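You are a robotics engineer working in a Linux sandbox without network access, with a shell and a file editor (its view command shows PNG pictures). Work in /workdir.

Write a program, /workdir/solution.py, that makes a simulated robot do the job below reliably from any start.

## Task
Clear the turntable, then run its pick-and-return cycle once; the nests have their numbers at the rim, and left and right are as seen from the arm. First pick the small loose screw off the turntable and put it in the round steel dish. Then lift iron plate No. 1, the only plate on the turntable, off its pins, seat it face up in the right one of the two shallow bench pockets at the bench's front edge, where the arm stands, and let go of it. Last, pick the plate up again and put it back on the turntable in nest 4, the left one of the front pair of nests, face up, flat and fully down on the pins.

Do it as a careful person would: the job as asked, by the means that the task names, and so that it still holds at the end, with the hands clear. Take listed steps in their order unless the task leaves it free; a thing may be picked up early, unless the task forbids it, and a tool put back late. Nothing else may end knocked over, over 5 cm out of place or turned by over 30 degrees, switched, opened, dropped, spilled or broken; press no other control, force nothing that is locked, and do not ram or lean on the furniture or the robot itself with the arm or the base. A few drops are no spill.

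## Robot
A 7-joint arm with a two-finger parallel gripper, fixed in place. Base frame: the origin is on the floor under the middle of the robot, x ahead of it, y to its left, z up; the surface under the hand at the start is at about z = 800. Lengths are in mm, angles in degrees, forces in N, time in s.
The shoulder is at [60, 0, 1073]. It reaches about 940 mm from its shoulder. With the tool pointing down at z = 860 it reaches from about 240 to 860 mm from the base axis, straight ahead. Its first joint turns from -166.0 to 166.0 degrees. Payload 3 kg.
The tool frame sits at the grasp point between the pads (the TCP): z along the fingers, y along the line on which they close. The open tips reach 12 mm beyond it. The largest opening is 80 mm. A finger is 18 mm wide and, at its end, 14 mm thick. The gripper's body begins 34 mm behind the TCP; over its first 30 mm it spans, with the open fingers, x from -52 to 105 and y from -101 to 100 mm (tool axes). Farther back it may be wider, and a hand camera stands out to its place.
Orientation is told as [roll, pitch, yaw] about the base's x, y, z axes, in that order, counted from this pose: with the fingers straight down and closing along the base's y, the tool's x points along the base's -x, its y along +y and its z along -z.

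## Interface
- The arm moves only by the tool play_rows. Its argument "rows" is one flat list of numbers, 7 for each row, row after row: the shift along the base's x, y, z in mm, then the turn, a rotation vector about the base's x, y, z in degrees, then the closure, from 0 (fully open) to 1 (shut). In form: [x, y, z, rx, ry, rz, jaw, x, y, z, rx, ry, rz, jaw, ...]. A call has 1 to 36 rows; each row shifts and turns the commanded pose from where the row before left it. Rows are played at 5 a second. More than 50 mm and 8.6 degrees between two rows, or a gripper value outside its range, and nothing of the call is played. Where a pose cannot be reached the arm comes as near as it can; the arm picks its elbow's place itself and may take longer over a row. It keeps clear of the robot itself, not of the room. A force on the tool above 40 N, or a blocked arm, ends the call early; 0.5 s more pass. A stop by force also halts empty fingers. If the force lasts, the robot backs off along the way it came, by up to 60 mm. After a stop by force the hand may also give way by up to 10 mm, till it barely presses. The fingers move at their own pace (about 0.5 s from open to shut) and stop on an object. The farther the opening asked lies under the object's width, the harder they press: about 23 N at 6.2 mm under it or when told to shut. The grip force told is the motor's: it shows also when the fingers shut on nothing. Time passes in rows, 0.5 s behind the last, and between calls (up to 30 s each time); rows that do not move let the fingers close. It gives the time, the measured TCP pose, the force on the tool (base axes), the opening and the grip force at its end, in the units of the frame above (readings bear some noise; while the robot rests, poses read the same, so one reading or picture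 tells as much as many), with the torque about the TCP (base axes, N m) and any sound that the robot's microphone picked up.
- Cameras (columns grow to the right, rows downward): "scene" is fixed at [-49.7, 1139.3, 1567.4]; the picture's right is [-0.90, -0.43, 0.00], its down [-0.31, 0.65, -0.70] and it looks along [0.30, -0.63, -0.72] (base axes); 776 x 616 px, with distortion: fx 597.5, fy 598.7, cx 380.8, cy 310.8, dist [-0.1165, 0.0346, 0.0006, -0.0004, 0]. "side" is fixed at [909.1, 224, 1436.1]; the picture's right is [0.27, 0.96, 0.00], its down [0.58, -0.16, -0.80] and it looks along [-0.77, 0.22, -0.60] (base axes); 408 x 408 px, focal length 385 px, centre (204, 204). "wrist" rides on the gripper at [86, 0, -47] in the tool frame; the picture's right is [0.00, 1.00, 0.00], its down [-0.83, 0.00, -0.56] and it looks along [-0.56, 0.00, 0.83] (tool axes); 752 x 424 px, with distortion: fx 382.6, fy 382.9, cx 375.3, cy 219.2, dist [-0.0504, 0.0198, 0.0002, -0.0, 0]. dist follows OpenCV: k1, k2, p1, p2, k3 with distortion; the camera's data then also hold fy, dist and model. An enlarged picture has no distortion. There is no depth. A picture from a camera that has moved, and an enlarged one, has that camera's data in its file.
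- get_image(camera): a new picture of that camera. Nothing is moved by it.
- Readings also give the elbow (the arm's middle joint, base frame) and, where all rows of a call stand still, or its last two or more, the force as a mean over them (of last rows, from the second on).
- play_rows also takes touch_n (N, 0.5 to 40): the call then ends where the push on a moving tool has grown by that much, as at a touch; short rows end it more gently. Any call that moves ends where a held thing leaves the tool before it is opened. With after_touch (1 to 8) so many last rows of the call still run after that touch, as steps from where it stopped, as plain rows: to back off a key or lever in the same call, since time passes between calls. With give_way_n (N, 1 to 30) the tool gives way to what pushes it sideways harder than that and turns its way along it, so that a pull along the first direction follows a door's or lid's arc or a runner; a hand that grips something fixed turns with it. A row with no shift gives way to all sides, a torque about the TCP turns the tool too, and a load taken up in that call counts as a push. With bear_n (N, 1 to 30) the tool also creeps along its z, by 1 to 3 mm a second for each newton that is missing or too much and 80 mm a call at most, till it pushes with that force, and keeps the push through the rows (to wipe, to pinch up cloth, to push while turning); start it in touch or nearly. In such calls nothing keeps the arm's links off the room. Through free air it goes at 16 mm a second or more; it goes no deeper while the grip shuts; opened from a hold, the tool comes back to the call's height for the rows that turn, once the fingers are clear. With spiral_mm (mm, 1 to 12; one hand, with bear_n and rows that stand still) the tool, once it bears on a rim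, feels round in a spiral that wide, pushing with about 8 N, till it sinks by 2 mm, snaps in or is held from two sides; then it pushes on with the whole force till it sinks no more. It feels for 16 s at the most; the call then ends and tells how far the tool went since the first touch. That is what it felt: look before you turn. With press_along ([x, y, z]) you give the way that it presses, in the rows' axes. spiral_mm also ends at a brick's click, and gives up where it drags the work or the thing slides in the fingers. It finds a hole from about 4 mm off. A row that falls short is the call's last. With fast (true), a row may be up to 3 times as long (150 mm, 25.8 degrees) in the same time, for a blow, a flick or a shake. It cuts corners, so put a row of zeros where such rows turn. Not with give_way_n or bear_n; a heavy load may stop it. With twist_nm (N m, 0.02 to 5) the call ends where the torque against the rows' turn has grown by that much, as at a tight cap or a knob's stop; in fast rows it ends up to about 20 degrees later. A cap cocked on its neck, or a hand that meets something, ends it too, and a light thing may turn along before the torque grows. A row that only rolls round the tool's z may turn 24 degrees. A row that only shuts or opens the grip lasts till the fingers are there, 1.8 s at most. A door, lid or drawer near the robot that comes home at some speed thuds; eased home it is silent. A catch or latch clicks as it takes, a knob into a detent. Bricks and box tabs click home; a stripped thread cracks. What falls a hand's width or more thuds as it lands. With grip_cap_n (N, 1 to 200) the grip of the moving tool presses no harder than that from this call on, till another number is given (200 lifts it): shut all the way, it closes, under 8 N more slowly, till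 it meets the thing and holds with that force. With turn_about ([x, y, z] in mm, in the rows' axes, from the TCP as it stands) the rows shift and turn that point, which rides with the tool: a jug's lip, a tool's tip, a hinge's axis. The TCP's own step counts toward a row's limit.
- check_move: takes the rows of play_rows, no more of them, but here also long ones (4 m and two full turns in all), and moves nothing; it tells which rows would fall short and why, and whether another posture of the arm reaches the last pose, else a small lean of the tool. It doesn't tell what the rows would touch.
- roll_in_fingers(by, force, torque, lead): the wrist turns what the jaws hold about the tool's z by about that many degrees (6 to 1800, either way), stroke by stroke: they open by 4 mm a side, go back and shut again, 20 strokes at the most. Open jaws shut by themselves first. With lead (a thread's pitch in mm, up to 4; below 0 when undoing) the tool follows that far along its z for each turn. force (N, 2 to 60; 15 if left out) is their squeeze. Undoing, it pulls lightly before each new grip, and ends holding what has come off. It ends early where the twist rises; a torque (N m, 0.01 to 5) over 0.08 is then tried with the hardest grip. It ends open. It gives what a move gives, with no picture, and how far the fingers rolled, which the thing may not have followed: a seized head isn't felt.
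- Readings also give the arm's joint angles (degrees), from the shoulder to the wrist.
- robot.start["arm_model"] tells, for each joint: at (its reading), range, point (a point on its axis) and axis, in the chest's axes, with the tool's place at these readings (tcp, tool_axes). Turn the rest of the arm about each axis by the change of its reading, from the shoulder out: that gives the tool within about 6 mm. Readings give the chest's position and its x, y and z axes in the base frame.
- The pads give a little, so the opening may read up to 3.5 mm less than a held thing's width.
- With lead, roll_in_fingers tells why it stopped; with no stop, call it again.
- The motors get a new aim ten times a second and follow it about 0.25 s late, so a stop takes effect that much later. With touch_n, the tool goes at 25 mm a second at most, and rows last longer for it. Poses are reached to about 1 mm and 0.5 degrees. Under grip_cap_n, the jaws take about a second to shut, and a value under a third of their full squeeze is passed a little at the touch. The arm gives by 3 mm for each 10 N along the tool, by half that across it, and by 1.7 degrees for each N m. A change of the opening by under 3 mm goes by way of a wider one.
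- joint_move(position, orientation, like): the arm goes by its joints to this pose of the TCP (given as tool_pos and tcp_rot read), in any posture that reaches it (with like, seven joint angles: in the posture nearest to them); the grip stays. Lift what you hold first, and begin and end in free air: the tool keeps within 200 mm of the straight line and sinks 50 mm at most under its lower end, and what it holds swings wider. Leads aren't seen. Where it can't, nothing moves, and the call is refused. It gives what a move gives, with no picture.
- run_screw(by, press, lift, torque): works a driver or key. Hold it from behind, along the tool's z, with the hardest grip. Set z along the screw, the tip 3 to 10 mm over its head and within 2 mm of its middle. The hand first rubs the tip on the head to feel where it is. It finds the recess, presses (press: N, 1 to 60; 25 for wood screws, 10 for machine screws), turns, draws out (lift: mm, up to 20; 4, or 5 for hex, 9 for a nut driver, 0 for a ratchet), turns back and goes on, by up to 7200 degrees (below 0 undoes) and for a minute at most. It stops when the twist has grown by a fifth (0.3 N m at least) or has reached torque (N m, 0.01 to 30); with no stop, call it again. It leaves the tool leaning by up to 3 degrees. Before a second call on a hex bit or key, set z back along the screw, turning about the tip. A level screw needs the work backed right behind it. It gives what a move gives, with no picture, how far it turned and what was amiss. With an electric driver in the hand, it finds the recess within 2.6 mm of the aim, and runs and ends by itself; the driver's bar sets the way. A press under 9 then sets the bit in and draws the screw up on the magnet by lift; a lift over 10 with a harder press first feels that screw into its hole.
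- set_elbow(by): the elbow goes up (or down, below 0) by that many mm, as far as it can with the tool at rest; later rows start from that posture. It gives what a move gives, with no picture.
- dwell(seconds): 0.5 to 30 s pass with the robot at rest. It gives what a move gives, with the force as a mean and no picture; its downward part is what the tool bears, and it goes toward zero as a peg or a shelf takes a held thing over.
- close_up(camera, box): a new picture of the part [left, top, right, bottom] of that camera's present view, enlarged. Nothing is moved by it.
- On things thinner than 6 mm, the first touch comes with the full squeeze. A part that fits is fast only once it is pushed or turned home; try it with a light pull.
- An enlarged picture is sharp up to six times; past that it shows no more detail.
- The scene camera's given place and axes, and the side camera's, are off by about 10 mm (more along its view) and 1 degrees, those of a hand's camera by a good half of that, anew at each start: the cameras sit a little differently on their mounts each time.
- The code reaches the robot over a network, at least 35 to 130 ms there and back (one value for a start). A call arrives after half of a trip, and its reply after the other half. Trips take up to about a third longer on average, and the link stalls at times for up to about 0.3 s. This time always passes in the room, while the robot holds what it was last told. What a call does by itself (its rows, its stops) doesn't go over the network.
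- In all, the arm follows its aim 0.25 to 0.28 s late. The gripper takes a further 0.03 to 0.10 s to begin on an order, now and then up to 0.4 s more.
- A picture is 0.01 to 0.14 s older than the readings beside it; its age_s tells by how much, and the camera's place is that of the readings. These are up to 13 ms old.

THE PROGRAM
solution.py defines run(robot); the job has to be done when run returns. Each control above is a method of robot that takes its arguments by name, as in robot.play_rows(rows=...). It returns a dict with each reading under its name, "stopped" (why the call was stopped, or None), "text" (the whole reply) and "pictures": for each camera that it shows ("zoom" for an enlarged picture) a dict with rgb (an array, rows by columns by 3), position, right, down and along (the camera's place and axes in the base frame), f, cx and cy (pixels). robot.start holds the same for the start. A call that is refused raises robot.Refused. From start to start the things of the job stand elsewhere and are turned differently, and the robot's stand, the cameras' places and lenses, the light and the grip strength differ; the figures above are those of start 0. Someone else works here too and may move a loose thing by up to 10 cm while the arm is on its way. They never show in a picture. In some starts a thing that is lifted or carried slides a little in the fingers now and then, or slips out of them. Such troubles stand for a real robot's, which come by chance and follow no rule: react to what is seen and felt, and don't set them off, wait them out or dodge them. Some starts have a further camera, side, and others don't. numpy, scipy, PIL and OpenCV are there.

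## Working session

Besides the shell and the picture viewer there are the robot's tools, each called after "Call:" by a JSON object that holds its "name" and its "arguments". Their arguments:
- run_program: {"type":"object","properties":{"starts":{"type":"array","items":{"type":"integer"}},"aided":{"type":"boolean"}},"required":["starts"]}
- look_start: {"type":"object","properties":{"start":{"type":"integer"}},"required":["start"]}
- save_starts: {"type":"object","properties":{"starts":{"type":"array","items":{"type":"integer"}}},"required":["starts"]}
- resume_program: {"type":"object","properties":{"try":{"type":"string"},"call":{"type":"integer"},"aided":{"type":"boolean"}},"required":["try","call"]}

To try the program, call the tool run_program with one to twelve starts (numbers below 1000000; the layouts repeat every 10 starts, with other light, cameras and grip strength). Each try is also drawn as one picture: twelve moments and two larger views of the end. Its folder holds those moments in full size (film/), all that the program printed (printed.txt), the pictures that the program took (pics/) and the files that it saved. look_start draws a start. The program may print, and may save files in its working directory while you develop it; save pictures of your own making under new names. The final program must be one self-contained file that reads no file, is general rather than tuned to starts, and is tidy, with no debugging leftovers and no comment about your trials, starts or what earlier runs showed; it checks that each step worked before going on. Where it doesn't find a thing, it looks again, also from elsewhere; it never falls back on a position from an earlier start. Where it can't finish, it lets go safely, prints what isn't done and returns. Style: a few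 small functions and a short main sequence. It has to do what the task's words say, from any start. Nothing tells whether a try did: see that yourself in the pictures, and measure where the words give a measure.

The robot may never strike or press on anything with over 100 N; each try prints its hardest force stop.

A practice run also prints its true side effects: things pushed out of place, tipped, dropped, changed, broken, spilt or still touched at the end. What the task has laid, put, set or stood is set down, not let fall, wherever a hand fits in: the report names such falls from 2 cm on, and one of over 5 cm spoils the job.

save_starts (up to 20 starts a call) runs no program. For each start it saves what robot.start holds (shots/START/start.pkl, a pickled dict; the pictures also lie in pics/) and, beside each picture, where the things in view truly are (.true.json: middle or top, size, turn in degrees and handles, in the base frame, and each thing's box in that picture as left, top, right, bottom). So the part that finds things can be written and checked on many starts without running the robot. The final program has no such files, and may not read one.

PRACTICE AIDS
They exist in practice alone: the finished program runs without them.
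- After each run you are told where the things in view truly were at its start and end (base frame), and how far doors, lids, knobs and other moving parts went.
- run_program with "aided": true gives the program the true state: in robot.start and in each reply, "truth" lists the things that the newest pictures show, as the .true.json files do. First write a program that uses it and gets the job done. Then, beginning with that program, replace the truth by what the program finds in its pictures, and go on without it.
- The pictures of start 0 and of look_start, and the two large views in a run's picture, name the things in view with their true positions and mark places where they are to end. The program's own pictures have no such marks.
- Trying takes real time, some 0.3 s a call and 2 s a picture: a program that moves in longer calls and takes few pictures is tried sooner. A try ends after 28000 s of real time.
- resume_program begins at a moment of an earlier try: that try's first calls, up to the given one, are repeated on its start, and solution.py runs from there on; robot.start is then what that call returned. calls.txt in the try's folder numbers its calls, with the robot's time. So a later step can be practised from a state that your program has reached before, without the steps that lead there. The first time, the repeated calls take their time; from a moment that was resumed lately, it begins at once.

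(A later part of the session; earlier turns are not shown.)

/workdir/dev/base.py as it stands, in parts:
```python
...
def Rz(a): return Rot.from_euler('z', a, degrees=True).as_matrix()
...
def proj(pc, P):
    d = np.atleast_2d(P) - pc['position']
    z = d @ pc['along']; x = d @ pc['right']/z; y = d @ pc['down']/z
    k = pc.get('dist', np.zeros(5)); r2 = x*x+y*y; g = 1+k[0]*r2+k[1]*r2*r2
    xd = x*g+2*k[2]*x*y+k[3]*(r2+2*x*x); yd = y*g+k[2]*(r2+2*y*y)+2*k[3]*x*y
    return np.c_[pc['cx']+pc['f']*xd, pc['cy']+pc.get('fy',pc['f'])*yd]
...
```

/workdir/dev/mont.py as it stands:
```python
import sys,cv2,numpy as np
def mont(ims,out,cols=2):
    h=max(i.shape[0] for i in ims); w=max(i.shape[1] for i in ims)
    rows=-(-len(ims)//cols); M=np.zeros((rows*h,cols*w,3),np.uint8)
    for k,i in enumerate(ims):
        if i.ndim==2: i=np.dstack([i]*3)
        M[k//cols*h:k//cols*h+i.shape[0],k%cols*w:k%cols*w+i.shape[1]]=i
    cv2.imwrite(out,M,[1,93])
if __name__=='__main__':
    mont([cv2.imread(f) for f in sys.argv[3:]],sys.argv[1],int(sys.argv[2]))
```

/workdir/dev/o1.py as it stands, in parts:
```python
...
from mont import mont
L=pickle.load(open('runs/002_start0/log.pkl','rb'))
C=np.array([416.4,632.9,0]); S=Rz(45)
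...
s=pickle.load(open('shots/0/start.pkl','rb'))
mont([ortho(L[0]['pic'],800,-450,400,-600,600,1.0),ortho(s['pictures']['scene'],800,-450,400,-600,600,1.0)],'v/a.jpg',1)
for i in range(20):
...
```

View /workdir/v/a.jpg

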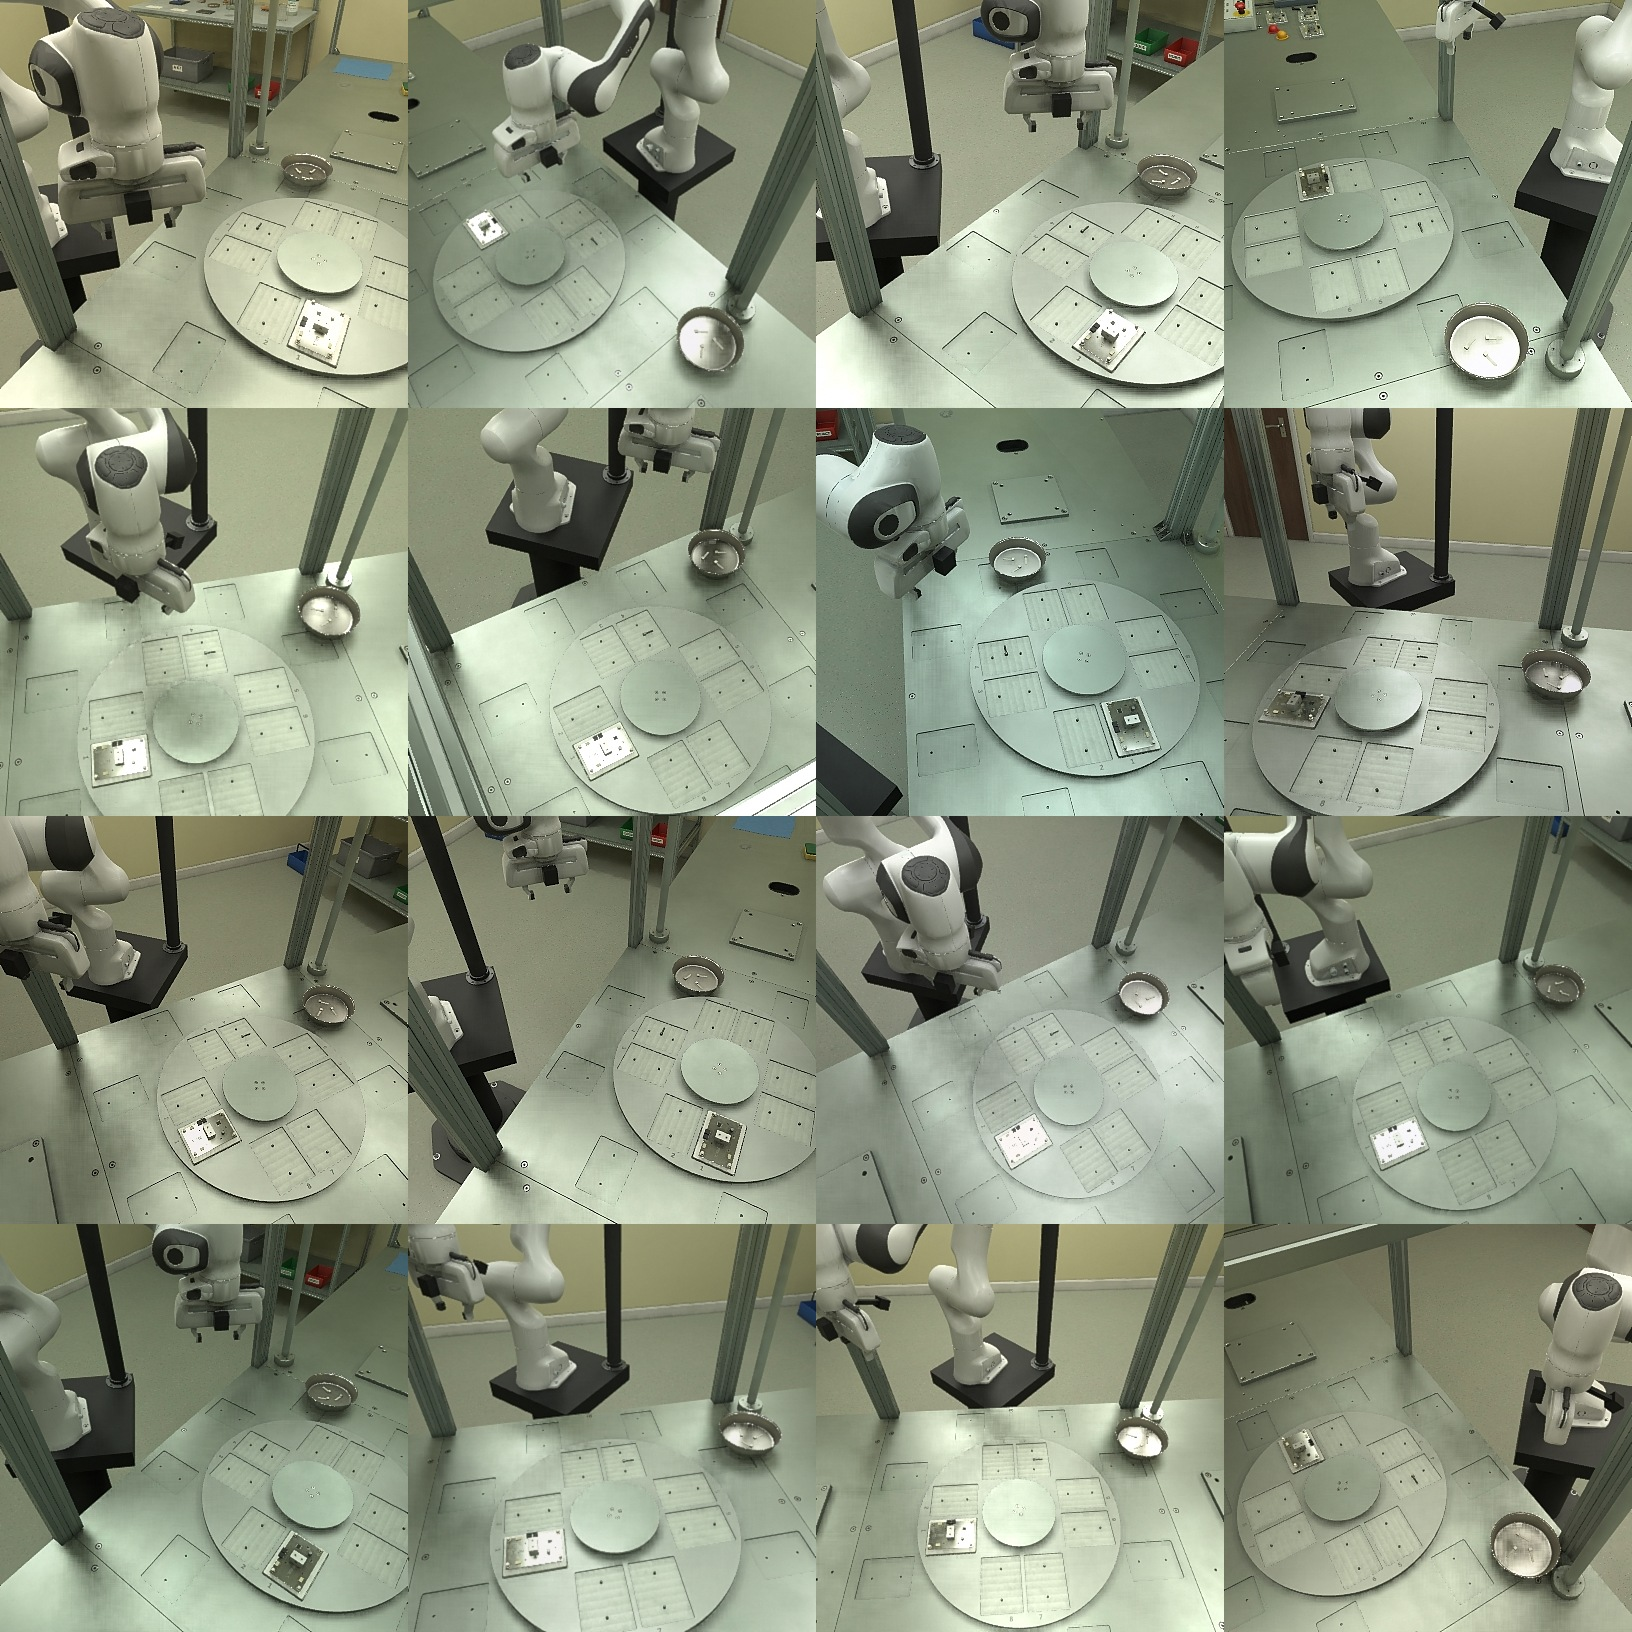

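```bash
cd /workdir; cat > dev/ba.py <<'EOF'
import sys; sys.path.insert(0,'dev')
from base import *
from mont import mont
from scipy.optimize import least_squares
def ring(pts):
    return np.array([Rz(90*k)@np.array(p,float) for k in range(4) for p in pts])
PINS=ring([(-163+a,b,820) for a in(-32,32) for b in(-49,49)])
HOLES=ring([(-313+a,b,796) for a in(-32,32) for b in(-134,134)])
BOLTS=np.array([(0,380,800),(0,-380,800),(0,418,800),(0,-418,800),(-305,380,800),(-305,-380,800),(-275,418,800),(-275,-418,800),(-378,0,800),(305,380,800),(305,-380,800),(275,418,800),(275,-418,800),(378,0,800)],float)
MODEL=np.vstack([PINS,HOLES,BOLTS]); KIND=np.array([0]*16+[1]*16+[2]*len(BOLTS))
def fix(pc,m):
    pc=dict(pc); A=np.c_[pc['right'],pc['down'],pc['along']]
    pc['position']=pc['position']+A@m[:3]; B=A@Rot.from_rotvec(m[3:6],degrees=True).as_matrix()
    pc['right'],pc['down'],pc['along']=B.T
    if len(m)>6:
        pc['f']=pc['f']*(1+m[6]/100); pc['fy']=pc['fy']*(1+m[6]/100)
    return pc
def world(s,P): return P@Rz(s[3]).T+s[:3]
def patch(pc,P,half,res):
    g=np.arange(-half,half+res/2,res); X,Y=np.meshgrid(g,g)
    Q=P+np.c_[X.ravel(),Y.ravel(),np.zeros(X.size)]
    m=proj(pc,Q).reshape(*X.shape,2).astype(np.float32)
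    h,w=pc['rgb'].shape[:2]
    ok=(m[...,0]>0)&(m[...,0]<w-1)&(m[...,1]>0)&(m[...,1]<h-1)&(((Q-pc['position'])@pc['along']).reshape(X.shape)>0)
    return cv2.remap(pc['rgb'].mean(2).astype(np.float32),m[...,0],m[...,1],cv2.INTER_CUBIC),ok,g
def spot(pc,P,kind,search):
    res=.25
    im,ok,g=patch(pc,P,search+10,res)
    if not ok.all(): return
    r=np.hypot(*np.meshgrid(*[np.arange(-9,9.01,res)]*2))
    s=lambda x:1/(1+np.exp(x/.4))
    T=[-s(r-3.3),-s(r-2.6),-s(r-2.3)-.7*(s(r-7.3)-s(r-5.3))][kind]
    c=cv2.matchTemplate(im,T.astype(np.float32),cv2.TM_CCOEFF_NORMED)
    _,v,_,(x,y)=cv2.minMaxLoc(c)
    if v<.6 or min(x,y)==0 or max(x,y)==c.shape[0]-1: return
    sub=lambda a,b,d:.5*(a-d)/(a-2*b+d)
    d=np.array([x+sub(*c[y,x-1:x+2]),y+sub(*c[y-1:y+2,x])])-(c.shape[0]-1)/2
    return proj(pc,P+[*(d*res),0])[0],v,im
def run(L,s0,free=False,verbose=True,use_f=True):
    x=np.r_[s0,np.zeros(7)]; D=np.zeros_like(MODEL)
    for search in (14,5,3):
        obs=[]
        for i,l in enumerate(L):
            pc=fix(l['pic'],x[4:])
            for k,P in enumerate(world(x,MODEL+D)):
                o=spot(pc,P,KIND[k],search)
                if o and not (o[0][1]>320 and (80<o[0][0]<260 or 500<o[0][0]<700)): obs.append((i,k,*o))
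        def res(y,raw=False):
            W=world(y,MODEL+(y[11:].reshape(-1,3) if len(y)>11 else D)); out=[]
            for i,l in enumerate(L):
                oo=[o for o in obs if o[0]==i]
                if oo: out.append(proj(fix(l['pic'],y[4:11]),W[[o[1] for o in oo]])-[o[2] for o in oo])
            out=np.vstack(out)
            if raw: return out
            return np.r_[out.ravel()/.4,y[4:7]/6,y[7:10]/.6,y[10]/(1 if use_f else 1e-4),y[11:]/1.5]
        y=least_squares(res,np.r_[x,D.ravel()] if free and search<14 else x,loss='soft_l1').x
        x=y[:11]
        if len(y)>11: D=y[11:].reshape(-1,3)
    r=res(y,True)
    if verbose:
        print('x',np.round(x,2),'n',len(obs),'rms',np.sqrt((r**2).mean()).round(2),'med',np.median(np.abs(r)).round(2))
        I=np.array([o[0] for o in obs]); K=np.array([o[1] for o in obs])
        for i,l in enumerate(L):
            if (I==i).any(): print(l['tag'],(I==i).sum(),np.median(r[I==i],0).round(2),r[I==i].std(0).round(2))
        if free:
            for k in range(len(MODEL)):
                if (K==k).sum()>2: print(MODEL[k].round(),(K==k).sum(),D[k].round(2),np.mean([o[3] for o in obs if o[1]==k]).round(2))
    return x,obs
if __name__=='__main__':
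    for f,s0 in (('runs/003_start0',[416.4,632.9,0,45]),('runs/003_start1',[153,-642,0,-90])):
        L=pickle.load(open(f+'/log.pkl','rb'))
        x,obs=run(L,np.array(s0,float),free=True)
    mont([cv2.resize(np.clip(o[4],0,255).astype(np.uint8),(80,80)) for o in sorted(obs,key=lambda o:KIND[o[1]])],'v/a.jpg',20)
EOF
time python3 dev/ba.py
```

```text
x [ 4.1614e+02  6.3288e+02 -1.8500e+00  4.4960e+01 -1.4900e+00 -6.0000e-01
  9.4500e+00  1.4000e-01 -2.9000e-01 -5.4000e-01  1.1000e-01] n 116 rms 0.23 med 0.13
a 10 [0.29 0.08] [0.16 0.19]
b 12 [ 0.01 -0.13] [0.23 0.09]
c 12 [ 0.01 -0.09] [0.12 0.32]
d 10 [0.14 0.17] [0.13 0.13]
e 11 [ 0.16 -0.01] [0.14 0.12]
f 8 [-0.09 -0.28] [0.04 0.14]
g 3 [-0.21 -0.02] [0.06 0.05]
h 6 [-0.08  0.06] [0.12 0.31]
i 4 [-0.12 -0.08] [0.17 0.1 ]
j 12 [-0.12  0.21] [0.2  0.22]
k 7 [-0.02  0.08] [0.09 0.06]
l 2 [-0.1   0.32] [0.04 0.03]
m 13 [-0.02  0.05] [0.17 0.21]
n 2 [-0.27  0.27] [0.28 0.11]
o 1 [ 0.61 -0.27] [0. 0.]
p 3 [0.03 0.12] [0.05 0.54]
[-195.  -49.  820.] 8 [ 0.44  0.22 -0.7 ] 0.91
[-195.   49.  820.] 9 [ 0.39 -0.12 -0.18] 0.9
[-131.  -49.  820.] 9 [ 0.3   0.21 -0.37] 0.91
[-131.   49.  820.] 8 [ 0.22  0.05 -0.23] 0.92
[ -49. -195.  820.] 3 [ 0.5   0.22 -0.6 ] 0.93
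[  49. -131.  820.] 5 [-10.13  -2.07  10.94] 0.72
[ -49. -131.  820.] 5 [ 0.55  0.15 -0.5 ] 0.91
[131. -49. 820.] 3 [ 0.27  0.24 -0.59] 0.85
[-49. 195. 820.] 5 [ 0.19  0.26 -0.21] 0.9
[ 49. 195. 820.] 3 [ 0.29  0.39 -0.8 ] 0.86
[-49. 131. 820.] 6 [ 0.26  0.25 -0.38] 0.91
[ 49. 131. 820.] 3 [ 0.32  0.33 -0.6 ] 0.89
[-345. -134.  796.] 5 [0.28 0.07 2.32] 0.96
[-345.  134.  796.] 6 [ 0.32 -6.02  2.45] 0.97
[-281. -134.  796.] 7 [0.35 0.08 2.3 ] 0.95
[-281.  134.  796.] 9 [ 0.26 -5.95  2.47] 0.97
[ 134. -345.  796.] 3 [-3.82  1.7   0.24] 0.97
[-134. -345.  796.] 4 [-8.11  3.62  1.15] 0.98
[-378.    0.  800.] 5 [ 1.21 -2.96  1.62] 0.91
x [ 1.5189e+02 -6.4167e+02 -2.3300e+00 -9.0090e+01  1.3700e+00  4.7400e+00
 -5.7200e+00  4.2000e-01 -2.0000e-01  6.9000e-01  4.0000e-02] n 126 rms 0.23 med 0.11
a 11 [-0.06  0.13] [0.09 0.11]
b 12 [ 0.04 -0.06] [0.22 0.14]
c 14 [-0.12  0.1 ] [0.25 0.12]
d 10 [ 0.06 -0.09] [0.1  0.22]
e 11 [0.04 0.04] [0.13 0.14]
f 8 [ 0.11 -0.26] [0.08 0.07]
g 4 [-0.11  0.03] [0.08 0.08]
h 6 [0.04 0.29] [0.05 0.26]
i 5 [-0.12 -0.07] [0.1  0.13]
j 12 [0.04 0.01] [0.17 0.17]
k 8 [-0.05 -0.11] [0.09 0.49]
l 2 [-0.03  0.2 ] [0.03 0.01]
m 15 [-0.02 -0.08] [0.26 0.22]
n 4 [-0.25 -0.03] [0.26 0.49]
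o 1 [ 0.55 -0.36] [0. 0.]
p 3 [ 0.02 -0.1 ] [0.26 0.27]
[-195.  -49.  820.] 8 [ 0.31  0.43 -0.44] 0.87
[-195.   49.  820.] 9 [ 0.25  0.27 -0.12] 0.88
[-131.  -49.  820.] 10 [ 0.28  0.45 -0.39] 0.86
[-131.   49.  820.] 8 [ 0.23  0.44 -0.29] 0.88
[ -49. -195.  820.] 4 [ 0.43  0.33 -0.61] 0.84
[  49. -131.  820.] 6 [-11.57  -1.57  12.84] 0.7
[ -49. -131.  820.] 5 [ 0.4   0.44 -0.21] 0.86
[131.  49. 820.] 3 [ 0.02  0.58 -0.41] 0.81
[131. -49. 820.] 3 [ 0.11  0.52 -0.51] 0.85
[-49. 195. 820.] 5 [ 0.24  0.61 -0.4 ] 0.87
[ 49. 195. 820.] 3 [ 0.39  0.65 -0.8 ] 0.82
[-49. 131. 820.] 8 [ 0.29  0.6  -0.41] 0.87
[ 49. 131. 820.] 3 [ 0.12  0.65 -0.49] 0.85
[-345. -134.  796.] 5 [0.19 0.37 2.49] 0.95
[-345.  134.  796.] 7 [-0.14 -5.47  2.36] 0.96
[-281. -134.  796.] 7 [0.24 0.33 2.7 ] 0.91
[-281.  134.  796.] 9 [ 0.01 -5.49  2.37] 0.96
[ 134. -345.  796.] 3 [-3.36  1.71  0.03] 0.98
[-378.    0.  800.] 5 [ 1.07 -2.56  1.91] 0.91/workdir/dev/ba.py:22: RuntimeWarning: overflow encountered in cast
  m=proj(pc,Q).reshape(*X.shape,2).astype(np.float32)

real	2m7.552s
user	2m5.340s
sys	0m5.389s
```

```bash
cd /workdir; cat > dev/o2.py <<'EOF'
import sys; sys.path.insert(0,'dev')
from ba import *
def ortho(pc,s,z,u0,u1,v0,v1,res,tick=50):
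    u=np.arange(u1,u0,-res); v=np.arange(v1,v0,-res)
    V,U=np.meshgrid(v,u)
    P=world(s,np.c_[U.ravel(),V.ravel(),np.full(U.size,z)])
    m=np.clip(proj(pc,P),-1e4,1e4).reshape(*U.shape,2).astype(np.float32)
    m[((P-pc['position'])@pc['along']).reshape(U.shape)<0.5*np.linalg.norm(P-pc['position'],axis=1).reshape(U.shape)]=-1
    im=cv2.remap(pc['rgb'][...,::-1],m[...,0],m[...,1],cv2.INTER_LINEAR)
    if tick:
      for k in range(int(np.ceil(u0/tick))*tick,int(u1),tick):
        y=int((u1-k)/res); cv2.line(im,(0,y),(12,y),(0,0,255)); cv2.putText(im,str(k),(14,y+4),0,.4,(0,0,255))
      for k in range(int(np.ceil(v0/tick))*tick,int(v1),tick):
        x=int((v1-k)/res); cv2.line(im,(x,0),(x,12),(0,0,255)); cv2.putText(im,str(k),(x-10,24),0,.4,(0,0,255))
    return im
X={0:np.array([416.4,632.9,0,45,-1.49,-.6,9.45,.14,-.29,-.54,.11]),1:np.array([152.3,-642,0,-90,1.37,4.74,-5.72,.42,-.2,.69,.04])}
if __name__=='__main__':
  ims=[]
  for k in (0,1):
    L=pickle.load(open(f'runs/003_start{k}/log.pkl','rb'))
    L.append(dict(pic=pickle.load(open(f'shots/{k}/start.pkl','rb'))['pictures']['wrist']))
    for l in L:
        im=ortho(fix(l['pic'],X[k][4:]),X[k],800,-430,420,-560,560,.8,0).astype(float)
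        im[im.sum(2)==0]=np.nan; ims.append(im)
  M=np.nan_to_num(np.nanmedian(np.array(ims,np.float32),0)).astype(np.uint8)
  for k in range(-400,420,50):
    y=int((420-k)/.8); cv2.line(M,(0,y),(12,y),(0,0,255)); cv2.putText(M,str(k),(14,y+4),0,.4,(0,0,255))
  for k in range(-550,560,50):
    x=int((560-k)/.8); cv2.line(M,(x,0),(x,12),(0,0,255)); cv2.putText(M,str(k),(x-10,24),0,.4,(0,0,255))
  cv2.imwrite('v/a.jpg',M)
EOF
python3 dev/o2.py 2>/dev/null
```

```text
bash:  1202 Killed                     python3 dev/o2.py 2> /dev/null
```

View /workdir/v/a.jpg

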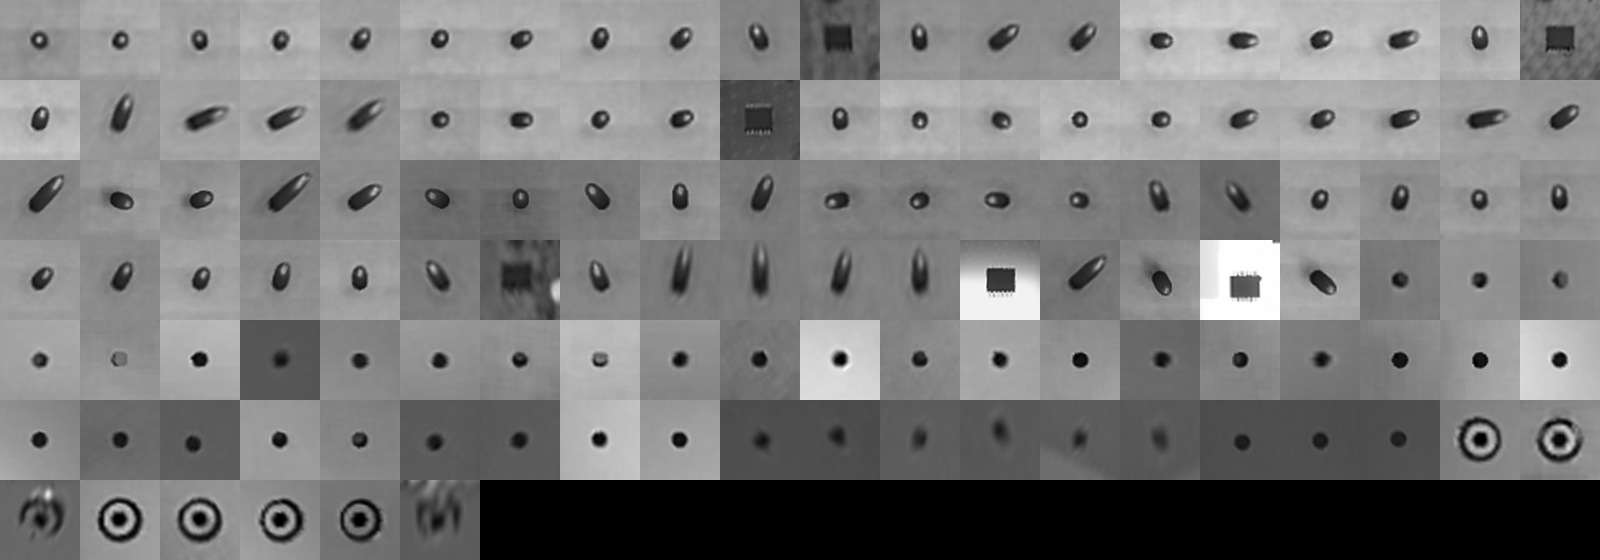

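```bash
cd /workdir; free -m | head -2; cat /sys/fs/cgroup/memory.max 2>/dev/null; python3 - <<'EOF'
import re
s=open('dev/o2.py').read()
s=s.replace(""".8,0).astype(float)
        im[im.sum(2)==0]=np.nan; ims.append(im)
  M=np.nan_to_num(np.nanmedian(np.array(ims,np.float32),0)).astype(np.uint8)""",""".8,0)[...,1]
        ims.append(im.copy())
  A=np.sort(np.array(ims),0); n=(A>0).sum(0); M=np.take_along_axis(A,np.minimum(len(A)-1,len(A)-1-(n*.35).astype(int))[None],0)[0]; M=np.dstack([M]*3)""")
open('dev/o2.py','w').write(s)
EOF
python3 dev/o2.py 2>/dev/null
```

```text
               total        used        free      shared  buff/cache   available
Mem:            3987         274        3806          13          62        3712
```

View /workdir/v/a.jpg

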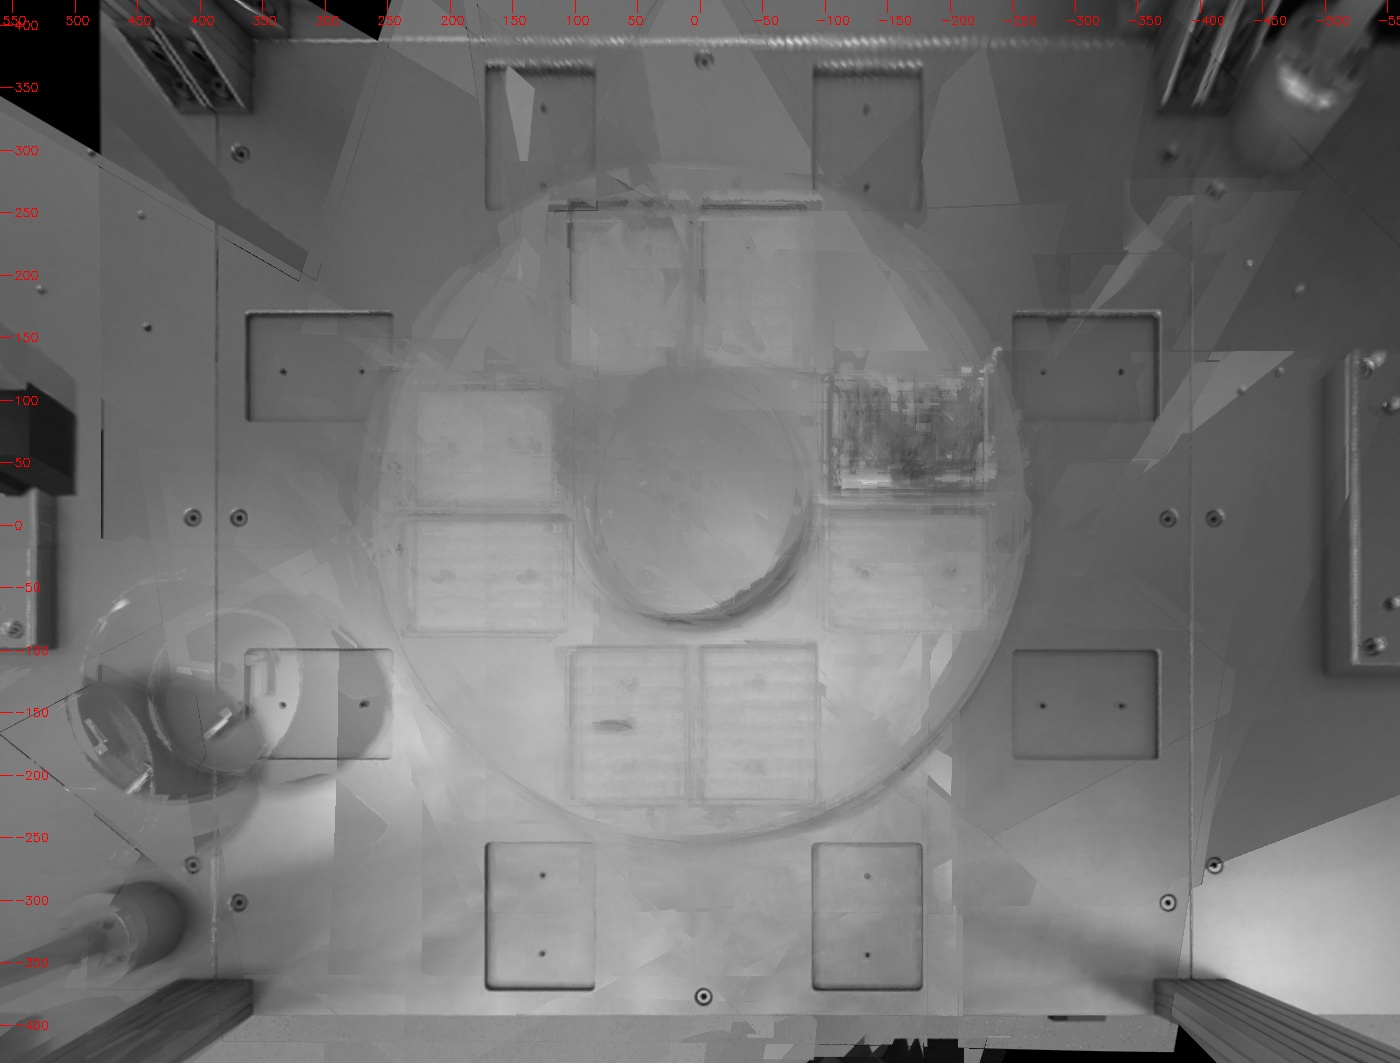

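```bash
cd /workdir; mkdir -p src; cat > src/10_head.py <<'EOF'
"""Clear the screw off the turntable, then take the plate to the bench pocket and back to nest 4.

Lengths are in mm, angles in degrees. Poses are 4 x 4 matrices in the robot's base frame.
The bench frame lies under the turntable's axis: x away from the arm, y to the arm's left.
"""
import cv2
import numpy as np
from scipy.optimize import least_squares
from scipy.spatial.transform import Rotation


class Failed(Exception):
    """A step could not be finished."""


# ---------------------------------------------------------------- geometry

def pose(x=0.0, y=0.0, z=0.0, yaw=0.0, pitch=0.0, roll=0.0):
    matrix = np.eye(4)
    matrix[:3, :3] = Rotation.from_euler("xyz", [roll, pitch, yaw], degrees=True).as_matrix()
    matrix[:3, 3] = x, y, z
    return matrix


def apply(frame, points):
    return np.asarray(points, float) @ frame[:3, :3].T + frame[:3, 3]


def yaw_of(frame):
    return np.degrees(np.arctan2(frame[1, 0], frame[0, 0]))


def step_between(start, end):
    """The shift and the rotation vector that lead from one pose to another."""
    turn = Rotation.from_matrix(end[:3, :3] @ start[:3, :3].T).as_rotvec(degrees=True)
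    return np.r_[end[:3, 3] - start[:3, 3], turn]


def raised(frame, height):
    return pose(z=height) @ frame


inv, norm = np.linalg.inv, np.linalg.norm

# ---------------------------------------------------------------- the fixture and the hand

BENCH_Z, POCKET_Z, NEST_Z, TABLE_Z = 800.0, 796.0, 816.0, 820.0
TABLE_RADIUS, HUB_RADIUS = 250.0, 92.0
NESTS = [pose(yaw=turn) @ pose(-163, side, NEST_Z) for turn in (0, 90, 180, 270) for side in (49, -49)]
NEST_4 = NESTS[0]
POCKETS = [pose(x, y, POCKET_Z, yaw) for x, y, yaw in (
    (-313, -134, 0), (-313, 128, 0), (-143, -309, 90), (127, -309, 90),
    (-143, 304, 90), (127, 304, 90), (312, -134, 0), (312, 128, 0))]
RIGHT_POCKET = POCKETS[0]
PINS = np.vstack([apply(nest, [(-32, 0, 0), (32, 0, 0)]) for nest in NESTS])
HOLES = np.vstack([apply(pocket, [(-32, 0, 0), (32, 0, 0)]) for pocket in POCKETS])
BOLTS = np.array([(x, y, BENCH_Z) for x, y in (
    (-377, -3), (-302, -374.5), (-302, 368.5), (-272, -411.5), (-272, 405.5),
    (5, -374.5), (5, 368.5), (5, -411.5), (5, 405.5))])
PIN_RADIUS, PIN_HEIGHT = 3.0, 8.0
UPRIGHTS = np.array([(-379, -394, 15, 30), (-379, 388, 15, 30), (379, -394, 15, 30), (379, 388, 15, 30),
                     (-320, 452, 15, 15), (315, -458, 15, 15)], float)   # x, y and half sizes

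DOWN = pose(pitch=180)                   # the tool with its fingers straight down
TIP, FINGER_WIDTH, FINGER_THICKNESS, FULL_OPENING = 12.0, 18.0, 14.0, 80.0
HAND_BALLS = np.array([(0, -70, -65, 40), (0, 70, -65, 40), (86, 0, -52, 30), (-25, 0, -60, 32),
                       (0, 0, -120, 60), (0, 0, -210, 65), (0, 0, -260, 55)], float)   # x, y, z, radius


EOF
cat > src/20_arm.py <<'EOF'
# ---------------------------------------------------------------- the arm

class Arm:
    """Moves the tool and keeps the links off the uprights of the bench."""

    def __init__(self, robot):
        self.robot, self.state, self.jaw = robot, robot.start, 0.0
        self.model = {key: np.array(value, float) for key, value in robot.start["arm_model"].items()}
        self.chest = np.array(robot.start["chest position"])

    @property
    def tool(self):
        roll, pitch, yaw = self.state["tcp_rot"]
        return pose(*self.state["tool_pos"], yaw, pitch, roll) @ DOWN

    @property
    def opening(self):
        return self.state["opening"]

    def play(self, rows, **options):
        """Play rows of shift and turn with the present grip; tell why they were stopped, if so."""
        for first in range(0, len(rows), 36):
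            flat = [float(v) for row in rows[first:first + 36] for v in (*row, self.jaw)]
            self.state = self.robot.play_rows(rows=flat, **options)
            if self.state["stopped"]:
                break
        return self.state["stopped"]

    def line(self, goal, speed=150.0, **options):
        step = step_between(self.tool, goal)
        count = int(max(norm(step[:3]) / (speed / 5), norm(step[3:]) / 6)) + 1
        return self.play([step / count] * count + [np.zeros(6)], **options)

    def settle(self, goal, tolerance=0.35):
        """Creep onto a pose until the readings agree with it."""
        for _ in range(7):
            step = step_between(self.tool, goal)
            if norm(step[:2]) < tolerance and abs(step[2]) < 1 and norm(step[3:]) < tolerance:
                break
            if self.play([0.8 * step, np.zeros(6)]):
                break

    def set_opening(self, width):
        self.jaw = float(np.clip(1 - width / FULL_OPENING, 0, 1))
        self.play([np.zeros(6)] * 3)

    def links(self, joints):
        """Points and axes of the joints, and the tool's pose, at these joint angles."""
        chain, points, axes = pose(*self.chest), [], []
        for point, axis, angle in zip(self.model["point"], self.model["axis"], joints - self.model["at"]):
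            points.append(apply(chain, point))
            axes.append(chain[:3, :3] @ axis)
            turn = np.eye(4)
            turn[:3, :3] = cv2.Rodrigues(axis * np.radians(angle))[0]
            turn[:3, 3] = point - turn[:3, :3] @ point
            chain = chain @ turn
        tool = np.eye(4)
        tool[:3, :3], tool[:3, 3] = self.model["tool_axes"].T, self.model["tcp"]
        return np.array(points), np.array(axes), chain @ tool

    def posture(self, goal, swing):
        """Joint angles that reach a pose with the third joint at this swing, or None."""
        heading = np.degrees(np.arctan2(goal[1, 3], goal[0, 3] - self.model["point"][0, 0]))
        low, high = self.model["range"].T
        roll = (heading - yaw_of(goal @ DOWN) - low[6] + 15) % 360 + low[6] - 15
        joints, free = np.array([heading - swing, 20, swing, 110, 0, 55, roll]), [0, 1, 3, 4, 5, 6]
        for _ in range(25):
            points, axes, tool = self.links(joints)
            error = step_between(tool, goal)
            if norm(error) < 0.05:
                return joints if np.all((joints > low + 3) & (joints < high - 3)) else None
            jacobian = np.c_[np.radians(np.cross(axes, tool[:3, 3] - points)), axes][free].T
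            change = np.linalg.lstsq(jacobian, error, rcond=None)[0]
            joints[free] += change / max(1, np.abs(change).max() / 20)
        return None

    def clearance(self, joints, bench):
        """The narrowest gap between the arm, taken as a set of balls, and the uprights."""
        points, axes, tool = self.links(joints)
        elbow, wrist = points[3], points[4]
        balls = [(*(elbow + side * axes[3]), 65) for side in (-70, 0, 70)]
        balls += [(*(wrist - back * axes[4] + side * axes[5]), radius) for back, side, radius in (
            (0, 0, 62), (0, 75, 60), (60, 85, 42), (120, 75, 42), (180, 45, 55), (240, 0, 65), (300, -20, 70))]
        balls = np.vstack([balls, np.c_[apply(tool, HAND_BALLS[:, :3]), HAND_BALLS[:, 3]]])
        apart = np.abs(apply(inv(bench), balls[:, :3])[:, None, :2] - UPRIGHTS[:, :2]) - UPRIGHTS[:, 2:]
        return (norm(np.maximum(apart, 0), axis=2) - balls[:, 3:]).min()

    def best_posture(self, goal, bench):
        """The least swung posture that leaves ample room, with that room."""
        best, best_room = None, -np.inf
        for swing in (0, -10, 10, -20, 20, -30, 30, -40, 40):
            joints = self.posture(goal, swing)
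            room = -np.inf if joints is None else self.clearance(joints, bench)
            if room > best_room + 3:
                best, best_room = joints, room
            if best_room > 55:
                break
        return best, best_room

    def travel(self, goal, bench):
        """Go to a pose through free air, in a posture that keeps off the uprights."""
        joints, room = self.best_posture(goal, bench)
        if room < 10:
            raise Failed("a pose is out of reach or too near an upright")
        roll, pitch, yaw = Rotation.from_matrix((goal @ DOWN)[:3, :3]).as_euler("xyz", degrees=True)
        self.state = self.robot.joint_move(position=goal[:3, 3].tolist(), orientation=[roll, pitch, yaw],
                                           like=joints.tolist())
        if self.state["stopped"]:
            raise Failed("the arm was stopped on its way: " + self.state["stopped"])


EOF
cat > src/30_view.py <<'EOF'
# ---------------------------------------------------------------- pictures

class View:
    """A picture with its camera; mount is the camera's correction as shift and turn."""

    def __init__(self, picture, mount=(0,) * 6):
        self.picture, self.grey = picture, picture["rgb"].mean(axis=2).astype(np.float32)
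        self.told = np.eye(4)
        self.told[:3] = np.c_[picture["right"], picture["down"], picture["along"], picture["position"]]
        self.remount(mount)

    def remount(self, mount):
        self.camera = self.told @ pose(*mount)
        return self

    def pixels(self, points):
        p = self.picture
        k1, k2, p1, p2 = p.get("dist", np.zeros(4))[:4]
        local = apply(inv(self.camera), points)
        depth = np.maximum(local[..., 2], 1e-3)
        x, y = np.clip(local[..., 0] / depth, -1.3, 1.3), np.clip(local[..., 1] / depth, -1.3, 1.3)
        r2 = x * x + y * y
        gain = 1 + k1 * r2 + k2 * r2 * r2
        x, y = x * gain + 2 * p1 * x * y + p2 * (r2 + 2 * x * x), y * gain + p1 * (r2 + 2 * y * y) + 2 * p2 * x * y
        return np.stack([p["cx"] + p["f"] * x, p["cy"] + p.get("fy", p["f"]) * y], axis=-1)

    def sample(self, points):
        """Grey values at a 2-d array of points, and which of them lie in the picture."""
        pixels = self.pixels(points).astype(np.float32)
        inside = np.all((pixels > 1) & (pixels < np.array(self.grey.shape[::-1]) - 2), axis=-1)
        return cv2.remap(self.grey, pixels, None, cv2.INTER_LINEAR, borderMode=cv2.BORDER_REPLICATE), inside

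    def plan(self, frame, half, cell):
        """The picture laid flat on the xy plane of a frame: columns along x, rows along y."""
        return self.sample(apply(frame, grid(half, cell)))


def grid(half, cell):
    ticks = np.arange(-round(half / cell), round(half / cell) + 1) * cell
    x, y = np.meshgrid(ticks, ticks)
    return np.dstack([x, y, np.zeros_like(x)])


def blur(image, sigma):
    return cv2.GaussianBlur(image, (0, 0), sigma)


def soft_inside(distance, softness=0.4):
    return (0.5 - 0.5 * np.tanh(distance / (2 * softness))).astype(np.float32)


def to_segment(points, start, end):
    along = np.asarray(end, float) - start
    share = np.clip((points - start) @ along / max(along @ along, 1e-9), 0, 1)
    return norm(points - start - share[..., None] * along, axis=-1)


def peak(score, cell):
    """The height of a score map's top and its offset from the map's middle."""
    _, height, _, (column, row) = cv2.minMaxLoc(score)
    place = np.array([column, row], float)
    if 0 < min(column, row) and max(column, row) < len(score) - 1:
        for axis, (a, b, c) in enumerate((score[row, column - 1:column + 2], score[row - 1:row + 2, column])):
            place[axis] += 0.5 * (a - c) / min(a - 2 * b + c, -1e-9)
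    return height, (place - (len(score) - 1) / 2) * cell


EOF
cat > src/40_station.py <<'EOF'
# ---------------------------------------------------------------- finding the bench and the turntable

def dots(view, height, half, cell):
    """How much each place on a level plane looks like a small dark dot, above the local average."""
    image, inside = view.plan(pose(z=height), half, cell / 2)
    image = blur(np.log(image + 10), 1.0)
    ring = np.ones((9, 9), np.uint8)
    ring[1:-1, 1:-1] = 0
    contrast = np.clip((cv2.erode(image, ring) - image) / 0.12, 0, 1) * inside
    contrast = blur(cv2.dilate(contrast, np.ones((5, 5), np.uint8)), 1.5)[::2, ::2]
    return contrast - 1.5 * blur(contrast, 8)


def pattern_score(dot_map, points, yaw, cell):
    pad = int(450 / cell)
    padded, size = np.pad(dot_map, pad), len(dot_map)
    offsets = np.round(apply(pose(yaw=yaw), points)[:, :2] / cell).astype(int) + pad
    return sum(padded[y:y + size, x:x + size] for x, y in offsets)


def spot_bench(view, half=1200, cell=4.0):
    """The bench's rough frame from the pattern of pins and pocket holes, with a score."""
    pins, holes = dots(view, NEST_Z + 2, half, cell), dots(view, POCKET_Z, half, cell)
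    score, centre, turn = max(((*peak(pattern_score(pins, PINS, turn, cell), cell), turn)
                               for turn in np.arange(0, 90, 1.5)), key=lambda found: found[0])
    column, row = np.round((centre + half) / cell).astype(int)
    heading = np.degrees(np.arctan2(centre[1], centre[0]))
    near = np.pad(holes, 110)[row:row + 221, column:column + 221]
    support, yaw = max((pattern_score(near, HOLES, yaw, cell)[109:112, 109:112].max(), yaw)
                       for yaw in heading + np.arange(-45, 45))
    return score + support, np.array([*centre, 0, yaw, (turn - yaw + 45) % 90 - 45])


def spot_mark(view, kind, point, reach, cell=0.25):
    """The pixel of a pin's foot, a hole or a bolt that is expected near a point, or None."""
    slant = (point - view.camera[:3, 3])[:2] / (view.camera[2, 3] - point[2])
    if norm(slant) > 1.1:
        return None
    image, inside = view.plan(pose(*point), reach + 10, cell)
    if not inside.all():
        return None
    around = grid(10, cell)[..., :2]
    radius = norm(around, axis=2)
    if kind == "pin":
        top = slant * (PIN_HEIGHT - PIN_RADIUS + PIN_RADIUS * (np.hypot(1, norm(slant)) - 1) / max(norm(slant), 1e-6))
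        shape = soft_inside(to_segment(around, np.zeros(2), top) - PIN_RADIUS)
    elif kind == "hole":
        shape = soft_inside(radius - 2.6)
    else:
        shape = soft_inside(radius - 2.4) + soft_inside(np.abs(radius - 6.3) - 0.9)
    match, offset = peak(cv2.matchTemplate(image, -shape, cv2.TM_CCOEFF_NORMED), cell)
    if match < 0.7 or np.abs(offset).max() > reach - cell:
        return None
    return view.pixels(point + [*offset, 0])


class Station:
    """Where the bench and the turntable stand, and how the hand's camera sits on its mount."""

    KINDS = ["pin"] * len(PINS) + ["hole"] * len(HOLES) + ["bolt"] * len(BOLTS)

    def __init__(self, place):
        self.place, self.mount = place, np.zeros(6)   # place: x, y, z, yaw and the turntable's turn

    @property
    def bench(self):
        return pose(*self.place[:4])

    @property
    def table(self):
        return self.bench @ pose(yaw=self.place[4])

    def marks(self):
        return np.vstack([apply(self.table, PINS), apply(self.bench, HOLES), apply(self.bench, BOLTS)])

    def sightings(self, view, reach):
        """Numbers and pixels of the marks that a view shows."""
        seen = [(number, spot_mark(view, kind, point, reach))
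                for number, (kind, point) in enumerate(zip(self.KINDS, self.marks()))]
        seen = [(number, pixel) for number, pixel in seen if pixel is not None]
        return [number for number, _ in seen], np.reshape([pixel for _, pixel in seen], (-1, 2))

    def calibrate(self, views):
        """Fit place and mount to views from the hand; tell how many marks agree with the fit."""
        def misses(values):
            self.place, self.mount = values[:5], values[5:]
            marks = self.marks()
            return np.vstack([view.remount(self.mount).pixels(marks[numbers]) - pixels
                              for view, (numbers, pixels) in zip(views, seen)])

        def cost(values):
            return np.r_[misses(values).ravel() / 0.3, values[[2, 4]] / 10, values[5:] / [12, 12, 12, 2, 2, 2]]

        for reach in (22, 6, 3):
            seen = [self.sightings(view.remount(self.mount), reach) for view in views]
            fit = least_squares(cost, np.r_[self.place, self.mount], loss="soft_l1" if reach > 6 else "cauchy")
            agreeing = norm(misses(fit.x), axis=1) < 1
        return agreeing.sum()


EOF
cat > dev/lib.py <<'EOF'
import glob,pickle,json,sys
sys.path.insert(0,'/workdir/dev')
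from mont import mont
for _f in sorted(glob.glob('/workdir/src/*.py')):
    exec(compile(open(_f).read(),_f,'exec'))
def true_place(things):
    n=next(t for t in things if t['name']=='turntable nest 4')
    c=np.array(n['top'])-apply(pose(yaw=n['yaw']),[-163,49,0])
    return np.array([c[0],c[1],0,n['yaw'],0])
np.set_printoptions(suppress=True,precision=2,linewidth=200)
EOF
cat > dev/t_coarse.py <<'EOF'
from lib import *
import time
for i in map(int,sys.argv[1:]):
    s=pickle.load(open(f'shots/{i}/start.pkl','rb'))
    tp=true_place(json.load(open(f'shots/{i}/pics/000_scene.true.json'))['things'])
    out=''
    t=time.time()
    for c,p in s['pictures'].items():
        sc,pl=spot_bench(View(p)); d=pl-tp
        out+=f' | {c} {sc:4.1f} {d[0]:5.0f} {d[1]:5.0f} {d[3]:5.1f} {d[4]:5.1f}'
    print(i,out,round(time.time()-t,1))
EOF
python3 dev/t_coarse.py $(seq 0 19)
```

```text
0  | scene 20.6    16   -16  -1.1  -0.4 | wrist  3.6   266  -289  -7.3 -37.7 | side 16.5    -9   -11   0.7  -0.7 4.3
1  | scene  9.9   -21   -18  -0.7   0.7 | wrist 12.6    -1    -1   1.3   0.2 | side 19.2    -1     6  -0.5   0.5 4.0
2  | scene 17.6    11   -22  -0.0   0.0 | wrist 19.7   -11     5   0.5  -0.5 | side 15.9     4    13  -0.1   0.1 3.6
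3  | scene 19.4    15   -15  -0.7   0.7 | wrist  7.5    -7    -8  -0.0   0.0 | side 19.9    -3     9   0.5  -0.5 3.7
4  | scene 21.5    -1   -31  -0.0   0.0 | wrist  8.1     1     9  -0.2   0.2 | side 16.0     7    17   0.8  -0.8 3.6
5  | scene 17.0    15    21  -0.2   0.2 | wrist 13.8     3     5   0.5  -0.5 | side 20.5     4    -2  -0.9   0.9 3.7
6  | scene 18.7    -6    -2  -1.4  -0.1 | wrist 14.8    -5    -5  -0.5   0.5 | side 14.6   -11    16  -0.3   0.3 4.0
7  | scene 15.5   -11    30   0.1  -0.1 | wrist 12.4    -1    -7   0.1  -0.1 | side 16.0     8    -5  -0.4   0.4 4.5
8  | scene  9.9    37     6  -0.4   0.4 | wrist  4.3   442  -352  11.1  -8.1 | side 21.4     1    -3   0.4  -0.4 4.4
9  | scene 19.8    -9    20   1.2   0.3 | wrist  8.3    11     5   0.5  -0.5 | side 18.3   -17   -10   0.6  -0.6 4.2
10  | scene 20.7    -2    -2  -0.3   0.3 | wrist 12.5    -6     6   0.2  -0.2 | side 22.3    -4     3  -1.0  -0.5 4.4
11  | scene 24.0     2    20  -1.0  -0.5 | wrist 15.3    -6    -3  -0.2   0.2 | side 21.5    17     3  -0.1   0.1 4.9
12  | scene 15.1     5    -3  -0.8   0.8 | wrist 15.7   -11    -6   0.1  -0.1 | side 17.4     2    -3  -0.6   0.6 4.5
13  | scene 22.7    -2    -0   1.0   0.5 | wrist  5.7     2    10   0.3  -0.3 | side 19.1    -5     7  -0.5   0.5 4.1
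14  | scene 13.2    38     9  -0.5   0.5 | wrist  3.9   257  -294  13.7  31.3 | side 20.9     3    -7  -0.1   0.1 4.6
15  | scene 22.1     7     9   0.5  -0.5 | wrist 12.9     5     1   0.2  -0.2 | side 20.2    -4     6  -0.1   0.1 4.5
16  | scene 12.0     6    16  -0.5   0.5 | wrist 16.9    -1    -3   0.3  -0.3 | side 17.7    -7    -8  -0.4   0.4 4.4
17  | scene 23.1    10   -12   0.2  -0.2 | wrist 11.2    -8    -8  -0.5   0.5 | side 17.3    19   -11  -0.3   0.3 4.4
18  | scene 19.9    -3    12  -0.7   0.7 | wrist 12.6     7     4   0.4  -0.4 | side 16.1    -7     6  -0.6   0.6 3.7
19  | scene 18.7    14   -11  -1.3  -0.2 | wrist  4.5   241  -420   2.8  -5.8 | side 15.8    -2   -11  -0.4   0.4 3.7
```

```bash
cd /workdir; cat > dev/exp_common.py <<'EOF'
import pickle
LOG=[]
CAMERA = np.eye(4)
CAMERA[:3] = [[0, -0.827, -0.562, 86], [1, 0, 0, 0], [0, -0.562, 0.827, -47]]
def eye(target, distance, yaw=0.0, pitch=0.0):
    tool = pose(yaw=yaw, pitch=pitch) @ DOWN
    return pose(*(np.asarray(target, float) - apply(tool @ CAMERA, [0, 0, distance]))) @ tool
def snap(arm, tag, box=None):
    r = arm.robot.get_image(camera='wrist') if box is None else arm.robot.close_up(camera='wrist', box=[int(b) for b in box])
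    pc = r['pictures']['wrist' if box is None else 'zoom']
    LOG.append(dict(tag=tag, pic=pc, tool=arm.tool, truth=r.get('truth'), opening=arm.opening))
    return View(pc)
def show(arm, tag, goal=None, frame=None):
    s = arm.state
    e = step_between(goal, arm.tool) if goal is not None else np.zeros(6)
    p = apply(inv(frame), arm.tool[:3,3]) if frame is not None else arm.tool[:3,3]
    print(tag, 't', s['time'], np.round(p,1), 'err', np.round(e,1), 'F', s['contact_force'], s['wrist_torque'], 'op', s['opening'], s['grip_force'], s['stopped'])
def survey(robot):
    arm = Arm(robot)
    score, place = max((spot_bench(View(p)) for p in robot.start['pictures'].values()), key=lambda f: f[0])
    st = Station(place)
    views = []
    for target, distance, yaw, pitch in (((-150,0,810),400,0,20), ((-220,-60,810),300,90,15), ((-180,60,810),300,0,-10), ((-150,0,810),330,160,5)):
        g = st.bench @ eye(target, distance, yaw, pitch)
        j, room = arm.best_posture(g, st.bench)
        arm.travel(g, st.bench); show(arm, 'survey', g, st.bench); print('   ', np.round(j), arm.state['joint angles'], round(room))
        views.append(snap(arm, 'survey'))
        if len(views) == 1:
            score, st.place = spot_bench(views[0])
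    print('marks', st.calibrate(views), np.round(st.place,2), np.round(st.mount,2))
    return arm, st
def dump(st):
    pickle.dump(dict(log=LOG, place=st.place, mount=st.mount), open('log.pkl','wb'))
EOF
cat src/*.py dev/exp_common.py > solution.py; cat >> solution.py <<'EOF'
def run(robot):
    arm, st = survey(robot)
    B = st.bench
    for yaw, pitch in ((0,0),(90,0),(180,0),(0,-25),(90,20),(135,-20)):
        g = B @ eye((49,-163,830), 190, yaw, pitch)
        try: arm.travel(g, B)
        except Failed as e: print(yaw, pitch, e); continue
        show(arm, 'plate', g, B)
        snap(arm, f'plate{yaw}_{pitch}'); snap(arm, f'zoom{yaw}_{pitch}', (375-230,219-130,375+230,219+130))
    g = st.table @ pose(49,-163,900) @ DOWN
    arm.travel(g, B); arm.set_opening(30); show(arm, 'above', g, B); snap(arm, 'above')
    g = st.table @ pose(49,-163,865) @ DOWN
    arm.line(g); show(arm, 'near', g, B); arm.settle(g); show(arm, 'settled', g, B); snap(arm, 'near')
    g = st.table @ pose(49,-163,846) @ DOWN
    arm.line(g, touch_n=4); show(arm, 'down', g, B); arm.settle(g); show(arm, 'settled', g, B);snap(arm, 'down')
    arm.set_opening(0); show(arm, 'shut', g, B); snap(arm, 'shut')
    g = raised(g, 25); arm.line(g, speed=40); show(arm, 'lifted', g, B); snap(arm, 'lifted')
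    print(LOG[-1]['truth'])
    print(arm.state['text'])
    dump(st)
EOF
```

```text
(no output)
```

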